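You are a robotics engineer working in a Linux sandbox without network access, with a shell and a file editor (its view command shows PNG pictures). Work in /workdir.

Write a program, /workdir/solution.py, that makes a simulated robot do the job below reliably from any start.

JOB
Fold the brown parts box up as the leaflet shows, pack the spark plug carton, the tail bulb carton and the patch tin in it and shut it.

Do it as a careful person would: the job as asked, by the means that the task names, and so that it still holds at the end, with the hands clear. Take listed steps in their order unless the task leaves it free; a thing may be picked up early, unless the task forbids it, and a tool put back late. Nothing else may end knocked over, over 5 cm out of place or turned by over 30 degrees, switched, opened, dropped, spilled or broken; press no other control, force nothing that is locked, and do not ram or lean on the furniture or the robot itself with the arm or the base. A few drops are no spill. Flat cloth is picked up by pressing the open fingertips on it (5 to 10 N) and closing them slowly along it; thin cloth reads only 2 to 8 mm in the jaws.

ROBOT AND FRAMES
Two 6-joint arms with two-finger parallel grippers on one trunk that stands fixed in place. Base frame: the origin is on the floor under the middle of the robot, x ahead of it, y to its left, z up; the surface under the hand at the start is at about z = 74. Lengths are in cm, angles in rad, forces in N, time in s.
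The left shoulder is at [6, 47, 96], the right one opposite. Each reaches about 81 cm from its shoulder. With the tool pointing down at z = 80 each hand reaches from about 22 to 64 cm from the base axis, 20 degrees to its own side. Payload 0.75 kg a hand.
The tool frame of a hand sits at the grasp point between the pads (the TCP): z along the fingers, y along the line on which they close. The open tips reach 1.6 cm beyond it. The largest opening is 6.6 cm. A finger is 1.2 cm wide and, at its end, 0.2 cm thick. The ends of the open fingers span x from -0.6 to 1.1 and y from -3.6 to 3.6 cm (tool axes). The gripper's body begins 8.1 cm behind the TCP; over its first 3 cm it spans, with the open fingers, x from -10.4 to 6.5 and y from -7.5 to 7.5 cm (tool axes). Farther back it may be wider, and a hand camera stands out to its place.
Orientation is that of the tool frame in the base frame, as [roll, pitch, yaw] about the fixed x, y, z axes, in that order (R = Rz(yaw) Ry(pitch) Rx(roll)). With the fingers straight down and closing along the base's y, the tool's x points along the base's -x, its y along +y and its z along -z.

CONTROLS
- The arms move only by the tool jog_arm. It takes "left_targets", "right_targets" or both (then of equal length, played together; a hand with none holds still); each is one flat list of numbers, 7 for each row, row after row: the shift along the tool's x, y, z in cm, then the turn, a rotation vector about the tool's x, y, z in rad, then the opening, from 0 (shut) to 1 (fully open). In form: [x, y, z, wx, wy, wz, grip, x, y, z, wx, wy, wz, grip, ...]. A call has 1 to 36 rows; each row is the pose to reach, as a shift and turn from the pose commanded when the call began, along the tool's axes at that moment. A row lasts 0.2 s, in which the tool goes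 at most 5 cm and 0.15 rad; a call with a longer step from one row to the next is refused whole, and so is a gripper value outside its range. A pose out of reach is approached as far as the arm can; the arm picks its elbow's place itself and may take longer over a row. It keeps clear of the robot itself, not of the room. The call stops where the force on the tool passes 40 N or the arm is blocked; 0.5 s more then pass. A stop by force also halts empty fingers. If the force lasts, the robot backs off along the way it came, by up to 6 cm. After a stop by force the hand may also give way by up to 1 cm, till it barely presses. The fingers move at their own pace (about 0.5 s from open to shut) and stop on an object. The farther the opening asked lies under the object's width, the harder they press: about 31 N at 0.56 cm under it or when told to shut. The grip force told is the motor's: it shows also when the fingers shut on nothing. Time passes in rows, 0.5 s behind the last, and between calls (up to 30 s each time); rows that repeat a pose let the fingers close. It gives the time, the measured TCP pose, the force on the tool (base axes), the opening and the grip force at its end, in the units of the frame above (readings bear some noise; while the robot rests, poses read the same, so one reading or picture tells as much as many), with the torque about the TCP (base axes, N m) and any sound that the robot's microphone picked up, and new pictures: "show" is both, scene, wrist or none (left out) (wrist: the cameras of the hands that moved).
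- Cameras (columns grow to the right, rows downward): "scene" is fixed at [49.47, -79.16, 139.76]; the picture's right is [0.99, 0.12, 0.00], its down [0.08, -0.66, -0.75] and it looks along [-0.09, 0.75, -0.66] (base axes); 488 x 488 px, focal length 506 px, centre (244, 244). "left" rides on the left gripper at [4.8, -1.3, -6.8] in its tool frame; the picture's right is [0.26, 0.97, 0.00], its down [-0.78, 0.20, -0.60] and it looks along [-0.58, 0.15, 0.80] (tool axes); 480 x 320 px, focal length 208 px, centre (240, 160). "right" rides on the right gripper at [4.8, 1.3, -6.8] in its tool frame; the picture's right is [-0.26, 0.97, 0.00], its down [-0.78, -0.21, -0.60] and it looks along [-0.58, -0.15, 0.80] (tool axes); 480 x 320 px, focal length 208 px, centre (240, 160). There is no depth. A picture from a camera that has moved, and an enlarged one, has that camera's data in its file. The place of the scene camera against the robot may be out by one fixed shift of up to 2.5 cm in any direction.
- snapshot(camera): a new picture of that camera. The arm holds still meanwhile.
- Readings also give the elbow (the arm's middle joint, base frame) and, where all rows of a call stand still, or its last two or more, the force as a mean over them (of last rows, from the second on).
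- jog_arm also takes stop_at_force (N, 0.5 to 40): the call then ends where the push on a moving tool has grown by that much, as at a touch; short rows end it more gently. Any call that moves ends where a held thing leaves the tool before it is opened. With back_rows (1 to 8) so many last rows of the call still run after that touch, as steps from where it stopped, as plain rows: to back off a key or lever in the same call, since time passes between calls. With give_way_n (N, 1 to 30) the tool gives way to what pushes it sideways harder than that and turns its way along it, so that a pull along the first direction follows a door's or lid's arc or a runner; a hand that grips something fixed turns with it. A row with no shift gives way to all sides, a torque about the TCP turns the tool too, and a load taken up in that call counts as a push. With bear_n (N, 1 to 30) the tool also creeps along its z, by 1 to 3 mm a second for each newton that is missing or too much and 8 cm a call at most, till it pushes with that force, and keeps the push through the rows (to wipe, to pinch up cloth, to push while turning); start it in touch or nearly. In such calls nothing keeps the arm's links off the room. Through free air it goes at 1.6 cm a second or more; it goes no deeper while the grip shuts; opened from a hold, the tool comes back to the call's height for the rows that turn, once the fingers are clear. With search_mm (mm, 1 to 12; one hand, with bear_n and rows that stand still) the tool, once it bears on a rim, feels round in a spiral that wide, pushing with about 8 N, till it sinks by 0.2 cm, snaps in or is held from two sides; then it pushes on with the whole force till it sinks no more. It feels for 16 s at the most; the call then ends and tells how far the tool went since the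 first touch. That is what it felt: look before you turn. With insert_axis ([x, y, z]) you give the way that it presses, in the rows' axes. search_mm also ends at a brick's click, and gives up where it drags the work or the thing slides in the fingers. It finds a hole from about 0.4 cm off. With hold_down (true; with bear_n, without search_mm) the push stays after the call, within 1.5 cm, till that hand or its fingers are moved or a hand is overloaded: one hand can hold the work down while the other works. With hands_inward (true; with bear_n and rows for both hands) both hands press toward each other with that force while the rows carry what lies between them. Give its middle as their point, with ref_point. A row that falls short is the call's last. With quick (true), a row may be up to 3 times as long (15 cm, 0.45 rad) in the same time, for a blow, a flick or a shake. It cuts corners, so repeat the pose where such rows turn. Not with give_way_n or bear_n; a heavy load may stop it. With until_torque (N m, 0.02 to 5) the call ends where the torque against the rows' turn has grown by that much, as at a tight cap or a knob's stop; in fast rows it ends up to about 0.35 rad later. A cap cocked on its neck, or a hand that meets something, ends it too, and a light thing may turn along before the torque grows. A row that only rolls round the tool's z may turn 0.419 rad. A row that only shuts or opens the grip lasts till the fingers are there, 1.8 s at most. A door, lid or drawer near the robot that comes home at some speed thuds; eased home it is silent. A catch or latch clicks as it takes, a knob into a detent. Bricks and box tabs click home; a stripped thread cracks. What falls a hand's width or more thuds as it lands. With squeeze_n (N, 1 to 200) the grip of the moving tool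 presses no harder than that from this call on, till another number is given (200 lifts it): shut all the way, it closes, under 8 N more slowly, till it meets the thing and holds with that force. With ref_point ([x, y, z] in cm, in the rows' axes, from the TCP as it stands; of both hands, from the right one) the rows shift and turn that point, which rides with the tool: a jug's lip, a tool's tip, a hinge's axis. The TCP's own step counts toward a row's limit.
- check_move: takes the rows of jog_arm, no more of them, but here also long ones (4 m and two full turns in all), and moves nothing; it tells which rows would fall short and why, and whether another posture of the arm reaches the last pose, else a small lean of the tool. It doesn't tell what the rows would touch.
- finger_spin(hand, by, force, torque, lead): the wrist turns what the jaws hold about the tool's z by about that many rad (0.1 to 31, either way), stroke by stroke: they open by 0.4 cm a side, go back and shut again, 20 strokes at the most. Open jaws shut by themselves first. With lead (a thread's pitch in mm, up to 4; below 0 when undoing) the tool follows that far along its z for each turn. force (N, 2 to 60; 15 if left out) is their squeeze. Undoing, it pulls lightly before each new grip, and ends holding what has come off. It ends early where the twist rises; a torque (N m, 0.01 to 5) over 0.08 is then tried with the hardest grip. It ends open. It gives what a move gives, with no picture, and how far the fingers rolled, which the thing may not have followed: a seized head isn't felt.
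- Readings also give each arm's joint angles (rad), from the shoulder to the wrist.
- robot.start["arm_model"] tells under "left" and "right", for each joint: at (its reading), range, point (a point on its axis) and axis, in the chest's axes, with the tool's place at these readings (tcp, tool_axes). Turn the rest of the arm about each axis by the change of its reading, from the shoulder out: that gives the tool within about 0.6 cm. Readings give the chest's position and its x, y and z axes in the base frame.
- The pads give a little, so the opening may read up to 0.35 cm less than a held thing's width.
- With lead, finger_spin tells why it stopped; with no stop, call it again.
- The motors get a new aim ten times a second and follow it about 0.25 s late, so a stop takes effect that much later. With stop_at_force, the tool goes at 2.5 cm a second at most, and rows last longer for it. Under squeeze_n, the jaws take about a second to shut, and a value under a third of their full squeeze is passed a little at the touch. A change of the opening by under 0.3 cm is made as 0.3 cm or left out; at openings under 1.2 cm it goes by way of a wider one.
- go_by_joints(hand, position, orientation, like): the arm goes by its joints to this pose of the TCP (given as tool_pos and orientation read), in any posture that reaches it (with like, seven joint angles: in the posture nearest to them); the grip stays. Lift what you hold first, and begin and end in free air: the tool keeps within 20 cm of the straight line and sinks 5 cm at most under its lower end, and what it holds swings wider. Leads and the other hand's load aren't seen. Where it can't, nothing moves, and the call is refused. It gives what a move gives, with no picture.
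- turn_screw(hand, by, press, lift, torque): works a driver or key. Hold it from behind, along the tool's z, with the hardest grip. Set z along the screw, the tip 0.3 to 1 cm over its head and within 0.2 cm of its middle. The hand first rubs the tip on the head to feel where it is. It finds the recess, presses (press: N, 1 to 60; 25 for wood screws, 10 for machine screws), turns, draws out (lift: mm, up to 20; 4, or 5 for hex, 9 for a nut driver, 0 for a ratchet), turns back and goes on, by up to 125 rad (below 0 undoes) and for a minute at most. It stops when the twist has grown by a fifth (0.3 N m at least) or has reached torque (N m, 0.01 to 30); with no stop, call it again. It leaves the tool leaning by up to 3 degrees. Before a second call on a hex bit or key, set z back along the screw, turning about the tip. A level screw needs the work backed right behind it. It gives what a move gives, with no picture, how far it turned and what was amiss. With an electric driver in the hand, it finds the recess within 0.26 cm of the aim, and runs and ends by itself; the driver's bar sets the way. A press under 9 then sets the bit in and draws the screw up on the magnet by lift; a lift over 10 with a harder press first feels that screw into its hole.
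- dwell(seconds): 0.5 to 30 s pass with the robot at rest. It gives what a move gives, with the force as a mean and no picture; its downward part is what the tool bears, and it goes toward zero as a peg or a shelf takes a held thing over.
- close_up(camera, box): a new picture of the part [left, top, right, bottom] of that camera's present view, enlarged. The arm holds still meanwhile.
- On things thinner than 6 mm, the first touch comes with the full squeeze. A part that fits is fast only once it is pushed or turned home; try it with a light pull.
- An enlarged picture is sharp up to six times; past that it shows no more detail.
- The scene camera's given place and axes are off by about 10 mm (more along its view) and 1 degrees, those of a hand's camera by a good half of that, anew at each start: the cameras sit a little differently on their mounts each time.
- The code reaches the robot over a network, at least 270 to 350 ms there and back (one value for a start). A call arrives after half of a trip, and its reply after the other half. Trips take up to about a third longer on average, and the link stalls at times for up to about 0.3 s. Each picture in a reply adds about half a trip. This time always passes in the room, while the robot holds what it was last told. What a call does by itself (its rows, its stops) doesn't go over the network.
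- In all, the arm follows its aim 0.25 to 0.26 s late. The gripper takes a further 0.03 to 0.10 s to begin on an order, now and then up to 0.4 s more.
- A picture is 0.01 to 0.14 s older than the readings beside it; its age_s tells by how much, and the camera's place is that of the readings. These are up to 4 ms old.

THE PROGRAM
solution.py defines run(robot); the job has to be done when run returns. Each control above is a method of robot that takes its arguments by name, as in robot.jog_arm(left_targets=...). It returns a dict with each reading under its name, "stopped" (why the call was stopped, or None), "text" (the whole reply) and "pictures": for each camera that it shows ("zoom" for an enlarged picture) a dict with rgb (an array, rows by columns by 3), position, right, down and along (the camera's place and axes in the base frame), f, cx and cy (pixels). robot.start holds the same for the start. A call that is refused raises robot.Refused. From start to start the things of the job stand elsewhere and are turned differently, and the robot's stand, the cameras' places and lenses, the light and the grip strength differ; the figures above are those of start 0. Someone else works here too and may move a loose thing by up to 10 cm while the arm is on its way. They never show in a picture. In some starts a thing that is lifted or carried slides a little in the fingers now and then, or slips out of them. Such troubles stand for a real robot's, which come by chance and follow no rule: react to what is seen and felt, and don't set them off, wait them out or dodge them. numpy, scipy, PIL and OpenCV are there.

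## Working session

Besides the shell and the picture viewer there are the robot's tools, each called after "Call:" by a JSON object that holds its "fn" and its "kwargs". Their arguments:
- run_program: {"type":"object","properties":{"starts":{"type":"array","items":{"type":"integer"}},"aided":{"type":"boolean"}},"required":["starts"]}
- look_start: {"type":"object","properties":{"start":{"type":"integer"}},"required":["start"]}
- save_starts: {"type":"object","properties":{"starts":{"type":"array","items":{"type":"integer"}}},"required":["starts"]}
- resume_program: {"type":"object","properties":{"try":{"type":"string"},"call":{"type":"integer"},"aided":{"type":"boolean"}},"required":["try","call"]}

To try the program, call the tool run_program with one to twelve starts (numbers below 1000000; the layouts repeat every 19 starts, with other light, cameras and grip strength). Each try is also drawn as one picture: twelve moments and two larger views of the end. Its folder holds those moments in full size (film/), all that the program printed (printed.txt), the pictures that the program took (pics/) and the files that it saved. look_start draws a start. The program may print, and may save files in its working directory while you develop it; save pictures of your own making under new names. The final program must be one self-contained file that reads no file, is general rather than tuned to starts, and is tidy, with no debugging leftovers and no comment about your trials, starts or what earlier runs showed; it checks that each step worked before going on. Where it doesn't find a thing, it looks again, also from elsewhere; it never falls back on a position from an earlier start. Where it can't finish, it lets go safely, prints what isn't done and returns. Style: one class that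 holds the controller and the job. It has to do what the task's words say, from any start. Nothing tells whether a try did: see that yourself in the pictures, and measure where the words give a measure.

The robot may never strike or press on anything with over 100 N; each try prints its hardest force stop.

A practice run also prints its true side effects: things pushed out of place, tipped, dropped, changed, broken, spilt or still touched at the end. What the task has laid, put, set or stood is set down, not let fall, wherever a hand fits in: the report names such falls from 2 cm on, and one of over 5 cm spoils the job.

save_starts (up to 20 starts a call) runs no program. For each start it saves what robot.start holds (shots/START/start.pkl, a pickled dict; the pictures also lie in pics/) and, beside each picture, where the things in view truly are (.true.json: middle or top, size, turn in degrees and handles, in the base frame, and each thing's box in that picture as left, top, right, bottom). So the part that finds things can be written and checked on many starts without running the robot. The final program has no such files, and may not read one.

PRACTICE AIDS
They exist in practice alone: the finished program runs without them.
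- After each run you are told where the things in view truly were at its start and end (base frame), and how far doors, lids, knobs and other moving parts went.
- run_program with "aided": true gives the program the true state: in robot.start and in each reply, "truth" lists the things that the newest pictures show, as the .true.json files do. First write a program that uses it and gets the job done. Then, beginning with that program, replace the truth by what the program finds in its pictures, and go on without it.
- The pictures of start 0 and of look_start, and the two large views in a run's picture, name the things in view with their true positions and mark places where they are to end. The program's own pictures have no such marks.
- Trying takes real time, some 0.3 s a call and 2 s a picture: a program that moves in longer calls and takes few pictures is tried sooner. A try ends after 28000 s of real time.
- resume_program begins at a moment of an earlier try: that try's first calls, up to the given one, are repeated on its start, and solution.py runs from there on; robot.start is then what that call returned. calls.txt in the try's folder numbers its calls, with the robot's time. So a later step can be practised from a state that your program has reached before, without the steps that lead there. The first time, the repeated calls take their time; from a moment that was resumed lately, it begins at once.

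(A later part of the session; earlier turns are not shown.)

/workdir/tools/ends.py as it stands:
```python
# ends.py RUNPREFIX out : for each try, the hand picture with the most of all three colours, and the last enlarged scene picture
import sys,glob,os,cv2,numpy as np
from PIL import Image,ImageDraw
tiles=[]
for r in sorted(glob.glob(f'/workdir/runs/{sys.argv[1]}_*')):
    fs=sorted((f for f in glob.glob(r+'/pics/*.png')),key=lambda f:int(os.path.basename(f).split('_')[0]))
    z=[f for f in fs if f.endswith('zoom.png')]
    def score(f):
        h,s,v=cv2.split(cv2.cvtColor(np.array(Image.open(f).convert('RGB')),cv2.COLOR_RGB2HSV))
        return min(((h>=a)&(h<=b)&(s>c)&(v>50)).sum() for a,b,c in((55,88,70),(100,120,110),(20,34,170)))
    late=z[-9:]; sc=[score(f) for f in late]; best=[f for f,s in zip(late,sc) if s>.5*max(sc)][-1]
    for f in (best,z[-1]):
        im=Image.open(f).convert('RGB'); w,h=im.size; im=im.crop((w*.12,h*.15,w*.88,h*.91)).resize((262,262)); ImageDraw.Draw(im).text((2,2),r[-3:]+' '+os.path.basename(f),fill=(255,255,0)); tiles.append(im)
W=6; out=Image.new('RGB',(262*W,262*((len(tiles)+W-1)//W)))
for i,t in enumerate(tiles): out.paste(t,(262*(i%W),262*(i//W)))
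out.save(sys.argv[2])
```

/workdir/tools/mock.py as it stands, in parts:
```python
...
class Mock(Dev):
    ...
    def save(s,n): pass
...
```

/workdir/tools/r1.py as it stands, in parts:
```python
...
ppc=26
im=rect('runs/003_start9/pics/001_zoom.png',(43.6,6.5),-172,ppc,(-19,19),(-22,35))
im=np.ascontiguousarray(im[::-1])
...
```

Call:
{"fn": "run_program", "kwargs": {"starts": [800,801,802,803,804,805,806,807,808,809,810,811], "aided": false}}

```text
start 800: the program ran to its end; ended at 3179 s after 1477 calls; force stops 4, the hardest at 51 N; side effects: none; picture: runs/113_start800/film.png
truly, at the start (base frame, cm): brown parts box middle [46.4, 1.6, 74.1], turned 13.0 degrees; spark plug carton middle [28.2, 33.7, 75.2], turned 90.0 degrees; brown parts box inside top [46.3, 1.7, 74.3], turned 13.0 degrees; tail bulb carton middle [45.5, 43.5, 75.3], turned -152.0 degrees; patch tin middle [27.2, -21.5, 75.0], turned 177.0 degrees; brown parts box left front ear middle [36.8, -11.2, 74.1], turned to -0.0 degrees (shut 90.0, open 0.0); brown parts box left side middle [34.5, -1.2, 74.1], turned to 0.0 degrees (shut 90.0, open 0.0); brown parts box lid flap middle [39.8, 30.0, 74.1], turned to 0.0 degrees (shut 90.0, open 0.0); brown parts box front wall middle [48.7, -8.4, 74.1], turned to -0.0 degrees (shut 90.0, open 0.0); brown parts box lid middle [41.9, 21.0, 74.1], turned to 0.0 degrees (shut 90.0, open 0.0); brown parts box wall top middle [49.4, -11.2, 74.1], turned to -0.0 degrees (shut 90.0, open 0.0); brown parts box right lid wing middle [52.7, 23.8, 74.1], turned to 0.0 degrees (shut 90.0, open 0.0); brown parts box inner wall middle [50.0, -14.0, 74.1], turned to -0.0 degrees (shut 90.0, open 0.0); brown parts box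 left back ear middle [32.2, 8.7, 74.1], turned to 0.0 degrees (shut 90.0, open 0.0); brown parts box left lid wing middle [30.9, 18.7, 74.1], turned to 0.0 degrees (shut 90.0, open 0.0); brown parts box back wall middle [44.1, 11.5, 74.1], turned to -0.0 degrees (shut 90.0, open 0.0)
truly, at the end (base frame, cm): brown parts box middle [37.8, 1.4, 74.2], turned 3.0 degrees; spark plug carton middle [55.3, 46.6, 75.2], turned 180.0 degrees; brown parts box inside top [37.8, 1.5, 74.3], turned 3.0 degrees; tail bulb carton middle [45.5, 43.5, 75.3], turned -152.0 degrees; patch tin middle [44.1, -47.2, 75.0], turned -180.0 degrees; brown parts box lid flap middle [36.2, 30.5, 74.2], turned to 0.9 degrees (shut 90.0, open 0.0); brown parts box left lid wing middle [25.6, 21.0, 74.2], turned to 1.2 degrees (shut 90.0, open 0.0); brown parts box lid middle [36.7, 21.3, 74.2], turned to -0.0 degrees (shut 90.0, open 0.0); brown parts box right lid wing middle [47.9, 22.2, 74.2], turned to 0.5 degrees (shut 90.0, open 0.0); brown parts box left back ear middle [30.4, 8.5, 76.9], turned to 86.0 degrees (shut 90.0, open 0.0); brown parts box back wall middle [37.3, 11.6, 74.2], turned to 0.0 degrees (shut 90.0, open 0.0); brown parts box wall top middle [38.4, -9.4, 78.6], turned to 31.6 degrees (shut 90.0, open 0.0); brown parts box left front ear middle [31.3, -6.4, 76.9], turned to 88.4 degrees (shut 90.0, open 0.0); brown parts box inner wall middle [38.3, -7.3, 80.1], turned to 65.6 degrees (shut 90.0, open 0.0); brown parts box front wall middle [38.3, -7.8, 76.2], turned to 52.6 degrees (shut 90.0, open 0.0)
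truly, parts that move: brown parts box left front ear turns from 90 (shut) to 0 (open) degrees: -0 at the start, -24.7 to 151.6 on the way, 88.4 at the end; brown parts box left side turns from 90 (shut) to 0 (open) degrees: 0 at the start, 0 to 145.2 on the way, 86 at the end; brown parts box lid flap turns from 90 (shut) to 0 (open) degrees: 0 at the start, 0 to 1.3 on the way, 0.9 at the end; brown parts box front wall turns from 90 (shut) to 0 (open) degrees: -0 at the start, -2.3 to 92 on the way, 52.6 at the end; brown parts box lid turns from 90 (shut) to 0 (open) degrees: 0 at the start, -2 to 1.6 on the way, -0 at the end; brown parts box wall top turns from 90 (shut) to 0 (open) degrees: -0 at the start, -5.4 to 60.6 on the way, 31.6 at the end; brown parts box right lid wing turns from 90 (shut) to 0 (open) degrees: 0 at the start, 0 to 0.6 on the way, 0.5 at the end; brown parts box inner wall turns from 90 (shut) to 0 (open) degrees: -0 at the start, -0 to 135.7 on the way, 65.6 at the end
Stopped because the hand was stopped. Not done: the front wall, the lid's flaps, the back wall, packing, shutting.

start 801: the program ran to its end; ended at 1994 s after 787 calls; force stops 0; side effects: none; picture: runs/113_start801/film.png
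truly, at the start (base frame, cm): brown parts box middle [45.1, 3.0, 74.1], turned -168.0 degrees; spark plug carton middle [37.4, 37.3, 75.2], turned -154.0 degrees; brown parts box inside top [45.2, 2.8, 74.3], turned -168.0 degrees; tail bulb carton middle [46.9, 32.5, 75.3], turned -95.0 degrees; patch tin middle [31.0, -23.9, 75.0], turned 3.0 degrees; brown parts box inner wall middle [41.9, 18.6, 74.1], turned to -0.0 degrees (shut 90.0, open 0.0); brown parts box wall top middle [42.5, 15.8, 74.1], turned to -0.0 degrees (shut 90.0, open 0.0); brown parts box front wall middle [43.1, 13.0, 74.1], turned to -0.0 degrees (shut 90.0, open 0.0); brown parts box right front ear middle [31.1, 10.6, 74.1], turned to -0.0 degrees (shut 90.0, open 0.0); brown parts box left front ear middle [55.0, 15.4, 74.1], turned to -0.0 degrees (shut 90.0, open 0.0); brown parts box right back ear middle [35.2, -9.4, 74.1], turned to 0.0 degrees (shut 90.0, open 0.0); brown parts box right side middle [33.2, 0.5, 74.1], turned to 0.0 degrees (shut 90.0, open 0.0); brown parts box right lid wing middle [38.3, -19.1, 74.1], turned to 0.0 degrees (shut 90.0, open 0.0); brown parts box back wall middle [47.2, -7.1, 74.1], turned to -0.0 degrees (shut 90.0, open 0.0); brown parts box left side middle [57.1, 5.4, 74.1], turned to 0.0 degrees (shut 90.0, open 0.0); brown parts box lid middle [49.1, -16.6, 74.1], turned to 0.0 degrees (shut 90.0, open 0.0)
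truly, at the end (base frame, cm): brown parts box wall top middle [40.7, 7.8, 79.3], turned to 82.4 degrees (shut 90.0, open 0.0)
truly, parts that move: brown parts box inner wall turns from 90 (shut) to 0 (open) degrees: -0 at the start, -0 to 109.5 on the way, 96.7 at the end; brown parts box wall top turns from 90 (shut) to 0 (open) degrees: -0 at the start, -0 to 97.4 on the way, 82.4 at the end; brown parts box front wall turns from 90 (shut) to 0 (open) degrees: -0 at the start, -2.9 to 90.5 on the way, 89.5 at the end; brown parts box right front ear turns from 90 (shut) to 0 (open) degrees: -0 at the start, -28 to 151.1 on the way, 89.6 at the end; brown parts box left front ear turns from 90 (shut) to 0 (open) degrees: -0 at the start, -27.9 to 149.8 on the way, 89.6 at the end; brown parts box right back ear turns from 90 (shut) to 0 (open) degrees: 0 at the start, -27.9 to 151.6 on the way, 89.5 at the end; brown parts box right side turns from 90 (shut) to 0 (open) degrees: 0 at the start, 0 to 146.9 on the way, 89.8 at the end; brown parts box right lid wing turns from 90 (shut) to 0 (open) degrees: 0 at the start, 0 to 162.6 on the way, 96 at the end
The box is folded, packed and shut.

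start 802: the program ran to its end; ended at 1951 s after 797 calls; force stops 0; side effects: none; picture: runs/113_start802/film.png
truly, at the start (base frame, cm): brown parts box middle [46.8, 9.3, 74.1], turned 155.0 degrees; spark plug carton middle [33.9, 34.6, 75.2], turned 39.0 degrees; brown parts box inside top [46.8, 9.2, 74.3], turned 155.0 degrees; tail bulb carton middle [43.3, 35.3, 75.3], turned -34.0 degrees; patch tin middle [54.6, -27.4, 75.0], turned -180.0 degrees; brown parts box lid middle [38.4, -8.8, 74.1], turned to 0.0 degrees (shut 90.0, open 0.0); brown parts box right lid wing middle [28.2, -4.4, 74.1], turned to 0.0 degrees (shut 90.0, open 0.0); brown parts box back wall middle [42.5, 0.0, 74.1], turned to -0.0 degrees (shut 90.0, open 0.0); brown parts box right back ear middle [31.5, 5.2, 74.1], turned to 0.0 degrees (shut 90.0, open 0.0); brown parts box lid flap middle [34.6, -17.2, 74.1], turned to 0.0 degrees (shut 90.0, open 0.0); brown parts box left lid wing middle [48.4, -13.7, 74.1], turned to 0.0 degrees (shut 90.0, open 0.0); brown parts box left back ear middle [53.6, -5.1, 74.1], turned to 0.0 degrees (shut 90.0, open 0.0); brown parts box right side middle [35.8, 14.5, 74.1], turned to 0.0 degrees (shut 90.0, open 0.0); brown parts box right front ear middle [40.1, 23.7, 74.1], turned to -0.0 degrees (shut 90.0, open 0.0); brown parts box left side middle [57.9, 4.2, 74.1], turned to 0.0 degrees (shut 90.0, open 0.0); brown parts box wall top middle [52.4, 21.2, 74.1], turned to -0.0 degrees (shut 90.0, open 0.0)
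truly, at the end (base frame, cm): brown parts box middle [40.5, 0.6, 74.1], turned -180.0 degrees; brown parts box right back ear middle [33.7, -6.8, 76.7], turned to 89.6 degrees (shut 90.0, open 0.0); brown parts box wall top middle [40.4, 7.9, 79.3], turned to 79.9 degrees (shut 90.0, open 0.0)
truly, parts that move: brown parts box lid turns from 90 (shut) to 0 (open) degrees: 0 at the start, -0.9 to 91 on the way, 91 at the end; brown parts box right lid wing turns from 90 (shut) to 0 (open) degrees: 0 at the start, 0 to 163 on the way, 95.4 at the end; brown parts box back wall turns from 90 (shut) to 0 (open) degrees: -0 at the start, -1.6 to 90.5 on the way, 90 at the end; brown parts box right back ear turns from 90 (shut) to 0 (open) degrees: 0 at the start, -23.5 to 147.8 on the way, 89.6 at the end; brown parts box lid flap turns from 90 (shut) to 0 (open) degrees: 0 at the start, 0 to 108.2 on the way, 89.2 at the end; brown parts box left lid wing turns from 90 (shut) to 0 (open) degrees: 0 at the start, 0 to 157.8 on the way, 93 at the end; brown parts box left back ear turns from 90 (shut) to 0 (open) degrees: 0 at the start, -27.9 to 150 on the way, 89.6 at the end; brown parts box right side turns from 90 (shut) to 0 (open) degrees: 0 at the start, 0 to 144.8 on the way, 89.3 at the end
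The box is folded, packed and shut.

start 803: the program ran to its end; ended at 1931 s after 754 calls; force stops 0; side effects: none; picture: runs/113_start803/film.png
truly, at the start (base frame, cm): brown parts box middle [44.8, 17.2, 74.1], turned 150.0 degrees; spark plug carton middle [29.0, 36.6, 75.2], turned -131.0 degrees; brown parts box inside top [44.7, 17.0, 74.3], turned 150.0 degrees; tail bulb carton middle [54.2, 43.1, 75.3], turned -140.0 degrees; patch tin middle [48.5, -29.6, 75.0], turned -14.0 degrees; brown parts box right front ear middle [39.4, 32.1, 74.1], turned to -0.0 degrees (shut 90.0, open 0.0); brown parts box lid middle [34.9, -0.1, 74.1], turned to 0.0 degrees (shut 90.0, open 0.0); brown parts box lid flap middle [30.2, -8.1, 74.1], turned to 0.0 degrees (shut 90.0, open 0.0); brown parts box right lid wing middle [25.0, 5.2, 74.1], turned to 0.0 degrees (shut 90.0, open 0.0); brown parts box right side middle [34.2, 23.3, 74.1], turned to 0.0 degrees (shut 90.0, open 0.0); brown parts box back wall middle [39.7, 8.3, 74.1], turned to -0.0 degrees (shut 90.0, open 0.0); brown parts box left lid wing middle [44.4, -5.9, 74.1], turned to 0.0 degrees (shut 90.0, open 0.0); brown parts box right back ear middle [29.2, 14.5, 74.1], turned to 0.0 degrees (shut 90.0, open 0.0); brown parts box wall top middle [51.4, 28.5, 74.1], turned to -0.0 degrees (shut 90.0, open 0.0); brown parts box inner wall middle [52.8, 31.0, 74.1], turned to -0.0 degrees (shut 90.0, open 0.0); brown parts box front wall middle [49.9, 26.0, 74.1], turned to -0.0 degrees (shut 90.0, open 0.0)
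truly, at the end (base frame, cm): brown parts box wall top middle [40.9, 8.4, 79.3], turned to 81.8 degrees (shut 90.0, open 0.0)
truly, parts that move: brown parts box right front ear turns from 90 (shut) to 0 (open) degrees: -0 at the start, -36.5 to 151.8 on the way, 89.6 at the end; brown parts box lid turns from 90 (shut) to 0 (open) degrees: 0 at the start, -0.6 to 92.3 on the way, 92.3 at the end; brown parts box lid flap turns from 90 (shut) to 0 (open) degrees: 0 at the start, 0 to 111.2 on the way, 87.4 at the end; brown parts box right lid wing turns from 90 (shut) to 0 (open) degrees: 0 at the start, 0 to 161.6 on the way, 94.5 at the end; brown parts box right side turns from 90 (shut) to 0 (open) degrees: 0 at the start, 0 to 148.8 on the way, 89.8 at the end; brown parts box back wall turns from 90 (shut) to 0 (open) degrees: -0 at the start, -1.9 to 90.5 on the way, 87.5 at the end; brown parts box left lid wing turns from 90 (shut) to 0 (open) degrees: 0 at the start, 0 to 156.8 on the way, 89.8 at the end; brown parts box right back ear turns from 90 (shut) to 0 (open) degrees: 0 at the start, -36.5 to 148.8 on the way, 89.4 at the end
The box is folded, packed and shut.

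start 804: the program ran to its end; ended at 2036 s after 825 calls; force stops 0; side effects: none; picture: runs/113_start804/film.png
truly, at the start (base frame, cm): brown parts box middle [47.3, 9.0, 74.1], turned 149.0 degrees; spark plug carton middle [37.5, 33.4, 75.2], turned 68.0 degrees; brown parts box inside top [47.2, 8.8, 74.3], turned 149.0 degrees; tail bulb carton middle [57.8, 36.0, 75.3], turned 88.0 degrees; patch tin middle [50.1, -28.6, 75.0], turned -137.0 degrees; brown parts box lid middle [37.2, -8.2, 74.1], turned to 0.0 degrees (shut 90.0, open 0.0); brown parts box right lid wing middle [27.4, -2.8, 74.1], turned to 0.0 degrees (shut 90.0, open 0.0); brown parts box back wall middle [42.1, 0.2, 74.1], turned to -0.0 degrees (shut 90.0, open 0.0); brown parts box lid flap middle [32.5, -16.2, 74.1], turned to 0.0 degrees (shut 90.0, open 0.0); brown parts box right side middle [36.8, 15.2, 74.1], turned to 0.0 degrees (shut 90.0, open 0.0); brown parts box right back ear middle [31.6, 6.4, 74.1], turned to 0.0 degrees (shut 90.0, open 0.0); brown parts box right front ear middle [42.0, 24.0, 74.1], turned to -0.0 degrees (shut 90.0, open 0.0); brown parts box left lid wing middle [46.6, -14.1, 74.1], turned to 0.0 degrees (shut 90.0, open 0.0); brown parts box left back ear middle [52.7, -6.0, 74.1], turned to 0.0 degrees (shut 90.0, open 0.0); brown parts box front wall middle [52.5, 17.8, 74.1], turned to -0.0 degrees (shut 90.0, open 0.0); brown parts box wall top middle [54.0, 20.3, 74.1], turned to -0.0 degrees (shut 90.0, open 0.0)
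truly, at the end (base frame, cm): brown parts box middle [40.4, 1.1, 74.1], turned 180.0 degrees
truly, parts that move: brown parts box lid turns from 90 (shut) to 0 (open) degrees: 0 at the start, -0.6 to 91.9 on the way, 91.9 at the end; brown parts box right lid wing turns from 90 (shut) to 0 (open) degrees: 0 at the start, 0 to 162.1 on the way, 94.9 at the end; brown parts box back wall turns from 90 (shut) to 0 (open) degrees: -0 at the start, -2 to 90.5 on the way, 87.5 at the end; brown parts box lid flap turns from 90 (shut) to 0 (open) degrees: 0 at the start, 0 to 110.6 on the way, 87.7 at the end; brown parts box right side turns from 90 (shut) to 0 (open) degrees: 0 at the start, 0 to 150.4 on the way, 89.8 at the end; brown parts box right back ear turns from 90 (shut) to 0 (open) degrees: 0 at the start, -42.8 to 151.4 on the way, 89.4 at the end; brown parts box right front ear turns from 90 (shut) to 0 (open) degrees: -0 at the start, -42.9 to 151.7 on the way, 89.6 at the end; brown parts box left lid wing turns from 90 (shut) to 0 (open) degrees: 0 at the start, 0 to 158.1 on the way, 93.7 at the end
The box is folded, packed and shut.

start 805: the program ran to its end; ended at 1820 s after 701 calls; force stops 0; side effects: none; picture: runs/113_start805/film.png
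truly, at the start (base frame, cm): brown parts box middle [39.2, 11.3, 74.1], turned -149.0 degrees; spark plug carton middle [32.6, 51.9, 75.2], turned 81.0 degrees; brown parts box inside top [39.3, 11.2, 74.3], turned -149.0 degrees; tail bulb carton middle [59.4, 38.6, 75.3], turned 76.0 degrees; patch tin middle [42.4, -25.3, 75.0], turned -12.0 degrees; brown parts box right back ear middle [33.9, -3.7, 74.1], turned to 0.0 degrees (shut 90.0, open 0.0); brown parts box right side middle [28.7, 5.1, 74.1], turned to 0.0 degrees (shut 90.0, open 0.0); brown parts box back wall middle [44.4, 2.5, 74.1], turned to -0.0 degrees (shut 90.0, open 0.0); brown parts box right lid wing middle [39.9, -11.8, 74.1], turned to 0.0 degrees (shut 90.0, open 0.0); brown parts box lid middle [49.4, -5.9, 74.1], turned to 0.0 degrees (shut 90.0, open 0.0); brown parts box right front ear middle [23.5, 13.9, 74.1], turned to -0.0 degrees (shut 90.0, open 0.0); brown parts box front wall middle [34.0, 20.1, 74.1], turned to -0.0 degrees (shut 90.0, open 0.0); brown parts box left front ear middle [44.5, 26.3, 74.1], turned to -0.0 degrees (shut 90.0, open 0.0); brown parts box left back ear middle [54.9, 8.7, 74.1], turned to 0.0 degrees (shut 90.0, open 0.0); brown parts box wall top middle [32.6, 22.6, 74.1], turned to -0.0 degrees (shut 90.0, open 0.0); brown parts box left side middle [49.8, 17.5, 74.1], turned to 0.0 degrees (shut 90.0, open 0.0)
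truly, at the end (base frame, cm): brown parts box wall top middle [40.5, 7.8, 79.3], turned to 80.8 degrees (shut 90.0, open 0.0); brown parts box front wall middle [40.5, 8.2, 76.7], turned to 89.5 degrees (shut 90.0, open 0.0)
truly, parts that move: brown parts box right back ear turns from 90 (shut) to 0 (open) degrees: 0 at the start, -46.4 to 151.4 on the way, 89.6 at the end; brown parts box right side turns from 90 (shut) to 0 (open) degrees: 0 at the start, 0 to 151.4 on the way, 90.2 at the end; brown parts box back wall turns from 90 (shut) to 0 (open) degrees: -0 at the start, -1.6 to 90.5 on the way, 90 at the end; brown parts box right lid wing turns from 90 (shut) to 0 (open) degrees: 0 at the start, 0 to 157 on the way, 92.1 at the end; brown parts box lid turns from 90 (shut) to 0 (open) degrees: 0 at the start, -0.6 to 91.8 on the way, 91.8 at the end; brown parts box right front ear turns from 90 (shut) to 0 (open) degrees: -0 at the start, -46.5 to 151.8 on the way, 89.6 at the end; brown parts box front wall turns from 90 (shut) to 0 (open) degrees: -0 at the start, -2.9 to 90.5 on the way, 89.5 at the end; brown parts box left front ear turns from 90 (shut) to 0 (open) degrees: -0 at the start, -27.9 to 148 on the way, 89.6 at the end
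The box is folded, packed and shut.

start 806: the program ran to its end; ended at 1790 s after 724 calls; force stops 0; side effects: none; picture: runs/113_start806/film.png
truly, at the start (base frame, cm): brown parts box middle [41.2, -2.1, 74.1], turned -157.0 degrees; spark plug carton middle [38.1, 38.7, 75.2], turned 15.0 degrees; brown parts box inside top [41.3, -2.2, 74.3], turned -157.0 degrees; tail bulb carton middle [47.7, 28.5, 75.3], turned -175.0 degrees; patch tin middle [49.1, -41.9, 75.0], turned 65.0 degrees; brown parts box inner wall middle [35.0, 12.7, 74.1], turned to -0.0 degrees (shut 90.0, open 0.0); brown parts box wall top middle [36.1, 10.0, 74.1], turned to -0.0 degrees (shut 90.0, open 0.0); brown parts box right back ear middle [33.9, -16.1, 74.1], turned to 0.0 degrees (shut 90.0, open 0.0); brown parts box front wall middle [37.2, 7.4, 74.1], turned to -0.0 degrees (shut 90.0, open 0.0); brown parts box right side middle [29.9, -6.8, 74.1], turned to 0.0 degrees (shut 90.0, open 0.0); brown parts box left front ear middle [48.5, 12.1, 74.1], turned to -0.0 degrees (shut 90.0, open 0.0); brown parts box right lid wing middle [38.7, -25.0, 74.1], turned to 0.0 degrees (shut 90.0, open 0.0); brown parts box back wall middle [45.1, -11.5, 74.1], turned to -0.0 degrees (shut 90.0, open 0.0); brown parts box right front ear middle [26.0, 2.7, 74.1], turned to -0.0 degrees (shut 90.0, open 0.0); brown parts box lid middle [48.9, -20.4, 74.1], turned to 0.0 degrees (shut 90.0, open 0.0); brown parts box left side middle [52.5, 2.7, 74.1], turned to 0.0 degrees (shut 90.0, open 0.0)
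truly, at the end (base frame, cm): 
truly, parts that move: brown parts box inner wall turns from 90 (shut) to 0 (open) degrees: -0 at the start, -1.3 to 107.9 on the way, 97.4 at the end; brown parts box wall top turns from 90 (shut) to 0 (open) degrees: -0 at the start, -0.2 to 97.4 on the way, 81.8 at the end; brown parts box right back ear turns from 90 (shut) to 0 (open) degrees: 0 at the start, -27.5 to 151.5 on the way, 89.4 at the end; brown parts box front wall turns from 90 (shut) to 0 (open) degrees: -0 at the start, -1.9 to 90.6 on the way, 89.5 at the end; brown parts box right side turns from 90 (shut) to 0 (open) degrees: 0 at the start, 0 to 146.3 on the way, 89.7 at the end; brown parts box left front ear turns from 90 (shut) to 0 (open) degrees: -0 at the start, -27.1 to 150.2 on the way, 89.6 at the end; brown parts box right lid wing turns from 90 (shut) to 0 (open) degrees: 0 at the start, 0 to 156.7 on the way, 91.7 at the end; brown parts box back wall turns from 90 (shut) to 0 (open) degrees: -0 at the start, -1.8 to 90.5 on the way, 87.5 at the end
The box is folded, packed and shut.

start 807: the program ran to its end; ended at 1802 s after 726 calls; force stops 0; side effects: none; picture: runs/113_start807/film.png
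truly, at the start (base frame, cm): brown parts box middle [43.6, 6.5, 74.1], turned -172.0 degrees; spark plug carton middle [57.2, 31.6, 75.2], turned 135.0 degrees; brown parts box inside top [43.7, 6.3, 74.3], turned -172.0 degrees; tail bulb carton middle [42.2, 47.0, 75.3], turned 47.0 degrees; patch tin middle [43.3, -35.9, 75.0], turned -130.0 degrees; brown parts box right back ear middle [33.0, -5.3, 74.1], turned to 0.0 degrees (shut 90.0, open 0.0); brown parts box inner wall middle [41.4, 22.3, 74.1], turned to -0.0 degrees (shut 90.0, open 0.0); brown parts box wall top middle [41.8, 19.5, 74.1], turned to -0.0 degrees (shut 90.0, open 0.0); brown parts box right side middle [31.5, 4.8, 74.1], turned to 0.0 degrees (shut 90.0, open 0.0); brown parts box right lid wing middle [35.5, -15.1, 74.1], turned to 0.0 degrees (shut 90.0, open 0.0); brown parts box back wall middle [45.1, -3.6, 74.1], turned to -0.0 degrees (shut 90.0, open 0.0); brown parts box front wall middle [42.2, 16.6, 74.1], turned to -0.0 degrees (shut 90.0, open 0.0); brown parts box lid middle [46.5, -13.2, 74.1], turned to 0.0 degrees (shut 90.0, open 0.0); brown parts box right front ear middle [30.1, 14.9, 74.1], turned to -0.0 degrees (shut 90.0, open 0.0); brown parts box left front ear middle [54.3, 18.4, 74.1], turned to -0.0 degrees (shut 90.0, open 0.0); brown parts box lid flap middle [47.8, -22.4, 74.1], turned to 0.0 degrees (shut 90.0, open 0.0)
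truly, at the end (base frame, cm): brown parts box wall top middle [40.6, 6.8, 79.3], turned to 80.4 degrees (shut 90.0, open 0.0); brown parts box front wall middle [40.6, 7.2, 76.7], turned to 89.5 degrees (shut 90.0, open 0.0); brown parts box inner wall middle [40.6, 6.4, 76.9], turned to 98.6 degrees (shut 90.0, open 0.0); brown parts box lid flap middle [40.6, 6.1, 76.8], turned to 88.8 degrees (shut 90.0, open 0.0); brown parts box right side middle [30.8, -0.4, 76.7], turned to 89.3 degrees (shut 90.0, open 0.0); brown parts box right lid wing middle [31.4, -0.6, 77.1], turned to 92.7 degrees (shut 90.0, open 0.0); brown parts box lid middle [40.5, -1.0, 79.1], turned to 91.4 degrees (shut 90.0, open 0.0)
truly, parts that move: brown parts box right back ear turns from 90 (shut) to 0 (open) degrees: 0 at the start, -27.9 to 152.1 on the way, 89.6 at the end; brown parts box inner wall turns from 90 (shut) to 0 (open) degrees: -0 at the start, -1.1 to 107.7 on the way, 98.6 at the end; brown parts box wall top turns from 90 (shut) to 0 (open) degrees: -0 at the start, -0.1 to 97.5 on the way, 80.4 at the end; brown parts box right side turns from 90 (shut) to 0 (open) degrees: 0 at the start, 0 to 146.6 on the way, 89.3 at the end; brown parts box right lid wing turns from 90 (shut) to 0 (open) degrees: 0 at the start, 0 to 158.2 on the way, 92.7 at the end; brown parts box back wall turns from 90 (shut) to 0 (open) degrees: -0 at the start, -1.7 to 90.5 on the way, 89.9 at the end; brown parts box front wall turns from 90 (shut) to 0 (open) degrees: -0 at the start, -2.6 to 90.6 on the way, 89.5 at the end; brown parts box lid turns from 90 (shut) to 0 (open) degrees: 0 at the start, -0.6 to 91.4 on the way, 91.4 at the end
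The box is folded, packed and shut.

start 808: the program ran to its end; ended at 1879 s after 750 calls; force stops 0; side effects: none; picture: runs/113_start808/film.png
truly, at the start (base frame, cm): brown parts box middle [44.5, -3.0, 74.1], turned 15.0 degrees; spark plug carton middle [59.0, 29.3, 75.2], turned 5.0 degrees; brown parts box inside top [44.4, -2.9, 74.3], turned 15.0 degrees; tail bulb carton middle [40.6, 37.1, 75.3], turned -39.0 degrees; patch tin middle [52.8, -35.8, 75.0], turned 39.0 degrees; brown parts box left lid wing middle [28.4, 13.6, 74.1], turned to 0.0 degrees (shut 90.0, open 0.0); brown parts box lid middle [39.2, 16.2, 74.1], turned to 0.0 degrees (shut 90.0, open 0.0); brown parts box lid flap middle [36.8, 25.1, 74.1], turned to 0.0 degrees (shut 90.0, open 0.0); brown parts box left back ear middle [30.0, 3.6, 74.1], turned to 0.0 degrees (shut 90.0, open 0.0); brown parts box back wall middle [41.8, 6.9, 74.1], turned to -0.0 degrees (shut 90.0, open 0.0); brown parts box left side middle [32.7, -6.2, 74.1], turned to 0.0 degrees (shut 90.0, open 0.0); brown parts box left front ear middle [35.4, -16.1, 74.1], turned to -0.0 degrees (shut 90.0, open 0.0); brown parts box right lid wing middle [49.9, 19.4, 74.1], turned to 0.0 degrees (shut 90.0, open 0.0); brown parts box right back ear middle [53.6, 10.0, 74.1], turned to 0.0 degrees (shut 90.0, open 0.0); brown parts box front wall middle [47.1, -12.9, 74.1], turned to -0.0 degrees (shut 90.0, open 0.0); brown parts box wall top middle [47.9, -15.7, 74.1], turned to -0.0 degrees (shut 90.0, open 0.0)
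truly, at the end (base frame, cm): brown parts box middle [41.7, 0.0, 74.1], turned 0.0 degrees; brown parts box left front ear middle [34.9, -7.3, 76.7], turned to 89.6 degrees (shut 90.0, open 0.0)
truly, parts that move: brown parts box left lid wing turns from 90 (shut) to 0 (open) degrees: 0 at the start, 0 to 156.6 on the way, 91.4 at the end; brown parts box lid turns from 90 (shut) to 0 (open) degrees: 0 at the start, -0.6 to 93.5 on the way, 93.5 at the end; brown parts box lid flap turns from 90 (shut) to 0 (open) degrees: 0 at the start, 0 to 112.7 on the way, 86.2 at the end; brown parts box left back ear turns from 90 (shut) to 0 (open) degrees: 0 at the start, -38.9 to 152.3 on the way, 89.5 at the end; brown parts box back wall turns from 90 (shut) to 0 (open) degrees: -0 at the start, -1.6 to 90.5 on the way, 87.6 at the end; brown parts box left side turns from 90 (shut) to 0 (open) degrees: 0 at the start, 0 to 149.4 on the way, 89.9 at the end; brown parts box left front ear turns from 90 (shut) to 0 (open) degrees: -0 at the start, -38.9 to 152.2 on the way, 89.6 at the end; brown parts box right lid wing turns from 90 (shut) to 0 (open) degrees: 0 at the start, 0 to 157.5 on the way, 93.6 at the end
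The box is folded, packed and shut.

start 809: the program ran to its end; ended at 1756 s after 694 calls; force stops 0; side effects: none; picture: runs/113_start809/film.png
truly, at the start (base frame, cm): brown parts box middle [44.5, 6.3, 74.1], turned 180.0 degrees; spark plug carton middle [37.9, 43.3, 75.2], turned -113.0 degrees; brown parts box inside top [44.5, 6.1, 74.3], turned 180.0 degrees; tail bulb carton middle [64.9, 19.1, 75.3], turned 61.0 degrees; patch tin middle [54.6, -40.4, 75.0], turned -101.0 degrees; brown parts box inner wall middle [44.6, 22.3, 74.1], turned to -0.0 degrees (shut 90.0, open 0.0); brown parts box wall top middle [44.6, 19.4, 74.1], turned to -0.0 degrees (shut 90.0, open 0.0); brown parts box front wall middle [44.5, 16.5, 74.1], turned to -0.0 degrees (shut 90.0, open 0.0); brown parts box right front ear middle [32.3, 16.6, 74.1], turned to -0.0 degrees (shut 90.0, open 0.0); brown parts box right back ear middle [32.2, -3.8, 74.1], turned to 0.0 degrees (shut 90.0, open 0.0); brown parts box right lid wing middle [33.2, -13.9, 74.1], turned to 0.0 degrees (shut 90.0, open 0.0); brown parts box right side middle [32.3, 6.4, 74.1], turned to 0.0 degrees (shut 90.0, open 0.0); brown parts box left front ear middle [56.7, 16.5, 74.1], turned to -0.0 degrees (shut 90.0, open 0.0); brown parts box back wall middle [44.4, -3.9, 74.1], turned to -0.0 degrees (shut 90.0, open 0.0); brown parts box lid middle [44.3, -13.6, 74.1], turned to 0.0 degrees (shut 90.0, open 0.0); brown parts box lid flap middle [44.3, -22.9, 74.1], turned to 0.0 degrees (shut 90.0, open 0.0)
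truly, at the end (base frame, cm): brown parts box back wall middle [41.5, -7.7, 76.7], turned to 90.3 degrees (shut 90.0, open 0.0); brown parts box right lid wing middle [32.6, -0.2, 77.1], turned to 96.1 degrees (shut 90.0, open 0.0); brown parts box right side middle [31.9, 0.1, 76.7], turned to 89.3 degrees (shut 90.0, open 0.0); brown parts box lid middle [41.6, -0.5, 79.0], turned to 91.6 degrees (shut 90.0, open 0.0)
truly, parts that move: brown parts box inner wall turns from 90 (shut) to 0 (open) degrees: -0 at the start, -0.7 to 108.2 on the way, 95.5 at the end; brown parts box wall top turns from 90 (shut) to 0 (open) degrees: -0 at the start, -0.1 to 97.4 on the way, 83.7 at the end; brown parts box front wall turns from 90 (shut) to 0 (open) degrees: -0 at the start, -1 to 90.6 on the way, 89.5 at the end; brown parts box right front ear turns from 90 (shut) to 0 (open) degrees: -0 at the start, -35.8 to 151.2 on the way, 89.6 at the end; brown parts box right back ear turns from 90 (shut) to 0 (open) degrees: 0 at the start, -35.7 to 150.8 on the way, 89.8 at the end; brown parts box right lid wing turns from 90 (shut) to 0 (open) degrees: 0 at the start, 0 to 163.7 on the way, 96.1 at the end; brown parts box right side turns from 90 (shut) to 0 (open) degrees: 0 at the start, 0 to 148.7 on the way, 89.3 at the end; brown parts box left front ear turns from 90 (shut) to 0 (open) degrees: -0 at the start, -22.4 to 150.2 on the way, 89.6 at the end
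The box is folded, packed and shut.

start 810: the program ran to its end; ended at 1947 s after 773 calls; force stops 0; side effects: none; picture: runs/113_start810/film.png
truly, at the start (base frame, cm): brown parts box middle [41.5, -5.8, 74.1], turned 8.0 degrees; spark plug carton middle [27.4, 33.5, 75.2], turned -8.0 degrees; brown parts box inside top [41.5, -5.7, 74.3], turned 8.0 degrees; tail bulb carton middle [54.2, 29.2, 75.3], turned 81.0 degrees; patch tin middle [33.5, -41.6, 75.0], turned 3.0 degrees; brown parts box left front ear middle [30.8, -17.6, 74.1], turned to -0.0 degrees (shut 90.0, open 0.0); brown parts box left side middle [29.4, -7.5, 74.1], turned to 0.0 degrees (shut 90.0, open 0.0); brown parts box left lid wing middle [27.7, 12.7, 74.1], turned to 0.0 degrees (shut 90.0, open 0.0); brown parts box front wall middle [42.9, -16.0, 74.1], turned to -0.0 degrees (shut 90.0, open 0.0); brown parts box lid middle [38.8, 13.9, 74.1], turned to 0.0 degrees (shut 90.0, open 0.0); brown parts box wall top middle [43.3, -18.8, 74.1], turned to -0.0 degrees (shut 90.0, open 0.0); brown parts box lid flap middle [37.6, 23.1, 74.1], turned to 0.0 degrees (shut 90.0, open 0.0); brown parts box inner wall middle [43.7, -21.6, 74.1], turned to -0.0 degrees (shut 90.0, open 0.0); brown parts box left back ear middle [28.1, 2.6, 74.1], turned to 0.0 degrees (shut 90.0, open 0.0); brown parts box back wall middle [40.1, 4.3, 74.1], turned to -0.0 degrees (shut 90.0, open 0.0); brown parts box right lid wing middle [49.8, 15.7, 74.1], turned to 0.0 degrees (shut 90.0, open 0.0)
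truly, at the end (base frame, cm): brown parts box middle [40.9, -0.1, 74.1], turned 1.0 degrees
truly, parts that move: brown parts box left front ear turns from 90 (shut) to 0 (open) degrees: -0 at the start, -28.1 to 151.9 on the way, 89.6 at the end; brown parts box left side turns from 90 (shut) to 0 (open) degrees: 0 at the start, 0 to 146.9 on the way, 89.4 at the end; brown parts box left lid wing turns from 90 (shut) to 0 (open) degrees: 0 at the start, 0 to 163.4 on the way, 96.4 at the end; brown parts box front wall turns from 90 (shut) to 0 (open) degrees: -0 at the start, -2.8 to 90.5 on the way, 89.5 at the end; brown parts box lid turns from 90 (shut) to 0 (open) degrees: 0 at the start, -0.5 to 92.4 on the way, 92.4 at the end; brown parts box wall top turns from 90 (shut) to 0 (open) degrees: -0 at the start, -0 to 97.4 on the way, 81.1 at the end; brown parts box lid flap turns from 90 (shut) to 0 (open) degrees: 0 at the start, 0 to 109.6 on the way, 87.7 at the end; brown parts box inner wall turns from 90 (shut) to 0 (open) degrees: -0 at the start, -0 to 108.1 on the way, 98 at the end
The box is folded, packed and shut.

start 811: the program ran to its end; ended at 1890 s after 741 calls; force stops 0; side effects: none; picture: runs/113_start811/film.png
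truly, at the start (base frame, cm): brown parts box middle [45.4, 19.5, 74.1], turned 152.0 degrees; spark plug carton middle [53.9, 46.3, 75.2], turned 87.0 degrees; brown parts box inside top [45.3, 19.4, 74.3], turned 152.0 degrees; tail bulb carton middle [39.5, 42.8, 75.3], turned -116.0 degrees; patch tin middle [43.4, -30.0, 75.0], turned -143.0 degrees; brown parts box right lid wing middle [26.1, 6.7, 74.1], turned to 0.0 degrees (shut 90.0, open 0.0); brown parts box lid middle [36.2, 1.9, 74.1], turned to 0.0 degrees (shut 90.0, open 0.0); brown parts box lid flap middle [31.9, -6.3, 74.1], turned to 0.0 degrees (shut 90.0, open 0.0); brown parts box right back ear middle [29.9, 16.2, 74.1], turned to 0.0 degrees (shut 90.0, open 0.0); brown parts box back wall middle [40.7, 10.5, 74.1], turned to -0.0 degrees (shut 90.0, open 0.0); brown parts box left lid wing middle [45.9, -3.6, 74.1], turned to 0.0 degrees (shut 90.0, open 0.0); brown parts box right front ear middle [39.3, 34.3, 74.1], turned to -0.0 degrees (shut 90.0, open 0.0); brown parts box right side middle [34.6, 25.2, 74.1], turned to 0.0 degrees (shut 90.0, open 0.0); brown parts box left back ear middle [51.5, 4.9, 74.1], turned to 0.0 degrees (shut 90.0, open 0.0); brown parts box front wall middle [50.1, 28.6, 74.1], turned to -0.0 degrees (shut 90.0, open 0.0); brown parts box wall top middle [51.5, 31.2, 74.1], turned to -0.0 degrees (shut 90.0, open 0.0)
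truly, at the end (base frame, cm): 
truly, parts that move: brown parts box right lid wing turns from 90 (shut) to 0 (open) degrees: 0 at the start, 0 to 162.1 on the way, 95 at the end; brown parts box lid turns from 90 (shut) to 0 (open) degrees: 0 at the start, -0.7 to 92 on the way, 92 at the end; brown parts box lid flap turns from 90 (shut) to 0 (open) degrees: 0 at the start, 0 to 107.8 on the way, 88.3 at the end; brown parts box right back ear turns from 90 (shut) to 0 (open) degrees: 0 at the start, -42 to 150.9 on the way, 89.6 at the end; brown parts box back wall turns from 90 (shut) to 0 (open) degrees: -0 at the start, -1.6 to 90.5 on the way, 90 at the end; brown parts box left lid wing turns from 90 (shut) to 0 (open) degrees: 0 at the start, 0 to 159.5 on the way, 94.2 at the end; brown parts box right front ear turns from 90 (shut) to 0 (open) degrees: -0 at the start, -42 to 151.3 on the way, 89.6 at the end; brown parts box right side turns from 90 (shut) to 0 (open) degrees: 0 at the start, 0 to 150.2 on the way, 89.9 at the end
The box is folded, packed and shut.
```

```bash
cd /workdir; python3 tools/ends.py 113 /tmp/m113.png; python3 -c "
from PIL import Image
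im=Image.open('/tmp/m113.png'); im.resize((im.size[0]*3//4,im.size[1]*3//4),Image.LANCZOS).save('/tmp/m113.png')"; sed -n 1245,1288p solution.py; ls runs/113_start800/pics | grep -E "zoom.png" | sed 's/_zoom.png//' | sort -n | tr '\n' ' '
```

```text
    def toes(self, plane, *rows, **options):
        """Leads the inner and the outer toe through pairs of places, each pair with its press and push, if any."""
        self.work(plane, INNER, *((*inner, bearing(vec(*outer) - inner), norm(vec(*outer) - inner), *forces)
                                  for inner, outer, *forces in rows), **options)

    def roll_over(self, plane):
        """Stands the front wall up against the outer finger while the inner one folds the inner wall over the ears.
        It presses close to the wall's top on the way, so that the outer of the two creases there bends fully."""
        if self.folds["top"] + self.folds["inner"] < 60:
            arc = [(polar(9, angle), polar(9, angle) + (3.7, -4.1)) for angle in (37, 50, 60, 70, 80, 90, 100)]
            arc += [((-2.85, 8.1), (.6, 4.1))]
        else:
            arc = [((6, 8.9), (10.1, 4)), ((2.9, 8.9), (7, 4)), ((-.1, 8), (4, 3.1)), ((-2.6, 7.6), (.7, 3.6))]
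        self.toes(plane, arc[0])
        self.settle(plane.arm)
        self.toes(plane, *arc[1:], step=1, squeeze_n=30)
        self.toes(plane, ((-3.5, 6.75), (.4, 3.9)), ((-3.4, 5.9), (.3, 3.9)), ((-2.7, 6), (.3, 4.15), 3, 1),
                  ((-1.9, 6), (.2, 4.5), 6, 3), ((-1.9, 5.2), (.25, 3.75), 14, 1.5), ((-1.9, 4.5), (.2, 3.1), 17, 1.5),
                  step=.4, turn=.07, rest=5)
        self.toes(plane, ((-3.5, 3.4), (.4, 2.4), 4), step=.5, turn=.07)
        self.let_go(self.lid_arm, 0, 11)
        self.park(self.lid_arm)
        self.toes(plane, ((-4.1, 2.7), (.4, 2.3)), ((-3.5, 1.6), (.4, 1.5)), ((-2.5, .9), (.4, .9)), step=.7, turn=.07)

    def seat_tabs(self, plane):
        """Pinches the doubled wall and rocks it until both tabs click into the floor."""
        self.work(plane, MIDDLE, (-.7, .8, 0, 2), rest=3, squeeze_n=200)
        self.work(plane, MIDDLE, (-.33, .85, 0, 1, 0, 0, 0), rest=3)
        for rock in range(5, 11):
            if self.clicks < 2 and (rock < 8 or self.opening(plane.arm) > 1.05):
                for roll, press in ((-rock, 0), (rock, 8)):
                    self.work(plane, MIDDLE, (-.33, .85, roll, 1, press, 0, 0), rest=2)
        self.work(plane, MIDDLE, (-.33, .9, 0, 1, 0, 0, 0))
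        self.toes(plane, ((-2.5, .9), (.4, .9)), ((-4.3, 2), (.8, 2)), ((-5, 6), (1.5, 5)), ((-3, 12), (3.5, 11)),
                  step=1)

    def press_wall(self):
        """Presses down on the doubled wall until both tabs have clicked."""
        for x, y in ((3, -6.9), (-3, -6.9), (0, -7.2), (0, -6.6)):
            if self.clicks < 2:
                self.hold(self.front_arm, x, y, tool_rot(self.pose[2] + 90, 10), 26, z=RIM_HEIGHT)
                self.lift_off(self.front_arm, 3)

    def fold_front(self):
003 052 103 119 124 135 149 163 178 202 206 218 232 246 250 264 280 294 302 328 332 346 360 372 378 389 406 418 431 434 448 462 476 486 502 514 542 557 564 587 603 610 633 648 655 679 693 701 724 740 749 776 780 781 785 796 803 827 843 851 873 889 897 920 935 943 964 979 987 1009 1024 1033 1048 1049 1057 1078 1092 1100 1121 1131 1153 1168 1176 1197 1213 1221 1243 1253 1284 1285 1299 1307 1328 1341 1350 1366 1367 1375 1397 1413 1422 1445 1455 1476 1490 1498 1514 1515 1529 1537 Traceback (most recent call last):
  File "/workdir/tools/ends.py", line 11, in <module>
    late=z[-9:]; sc=[score(f) for f in late]; best=[f for f,s in zip(late,sc) if s>.5*max(sc)][-1]
                                                   ~~~~~~~~~~~~~~~~~~~~~~~~~~~~~~~~~~~~~~~~~~~^^^^
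IndexError: list index out of range
Traceback (most recent call last):
  File "<string>", line 3, in <module>
    im=Image.open('/tmp/m113.png'); im.resize((im.size[0]*3//4,im.size[1]*3//4),Image.LANCZOS).save('/tmp/m113.png')
FileNotFoundError: [Errno 2] No such file or directory: '/tmp/m113.png'
```

View /tmp/m113.png

```text
The path /tmp/m113.png does not exist. Please provide a valid path.
```

```bash
cd /workdir; sed -i 's/if s>.5\*max(sc)/if s>=.5*max(sc)/' tools/ends.py; python3 tools/ends.py 113 /tmp/m113.png; python3 - <<'E'
from PIL import Image, ImageDraw
im=Image.open('/tmp/m113.png'); im.resize((im.size[0]*3//4,im.size[1]*3//4),Image.LANCZOS).save('/tmp/m113.png')
P='/workdir/runs/113_start800/pics/'
ns=[431,448,462,476,486,502,514,542,557,564,587,610]
W=4;S=330
out=Image.new('RGB',(S*W,S*((len(ns)+W-1)//W)))
for i,n in enumerate(ns):
    im=Image.open(P+f'{n:03d}_zoom.png').convert('RGB');w,h=im.size
    im=im.crop((w*.1,h*.15,w*.85,h*.9)).resize((S,S));ImageDraw.Draw(im).text((2,2),str(n),fill=(255,255,0));out.paste(im,(S*(i%W),S*(i//W)))
out.save('/tmp/m.png')
E
```

```text
(no output)
```

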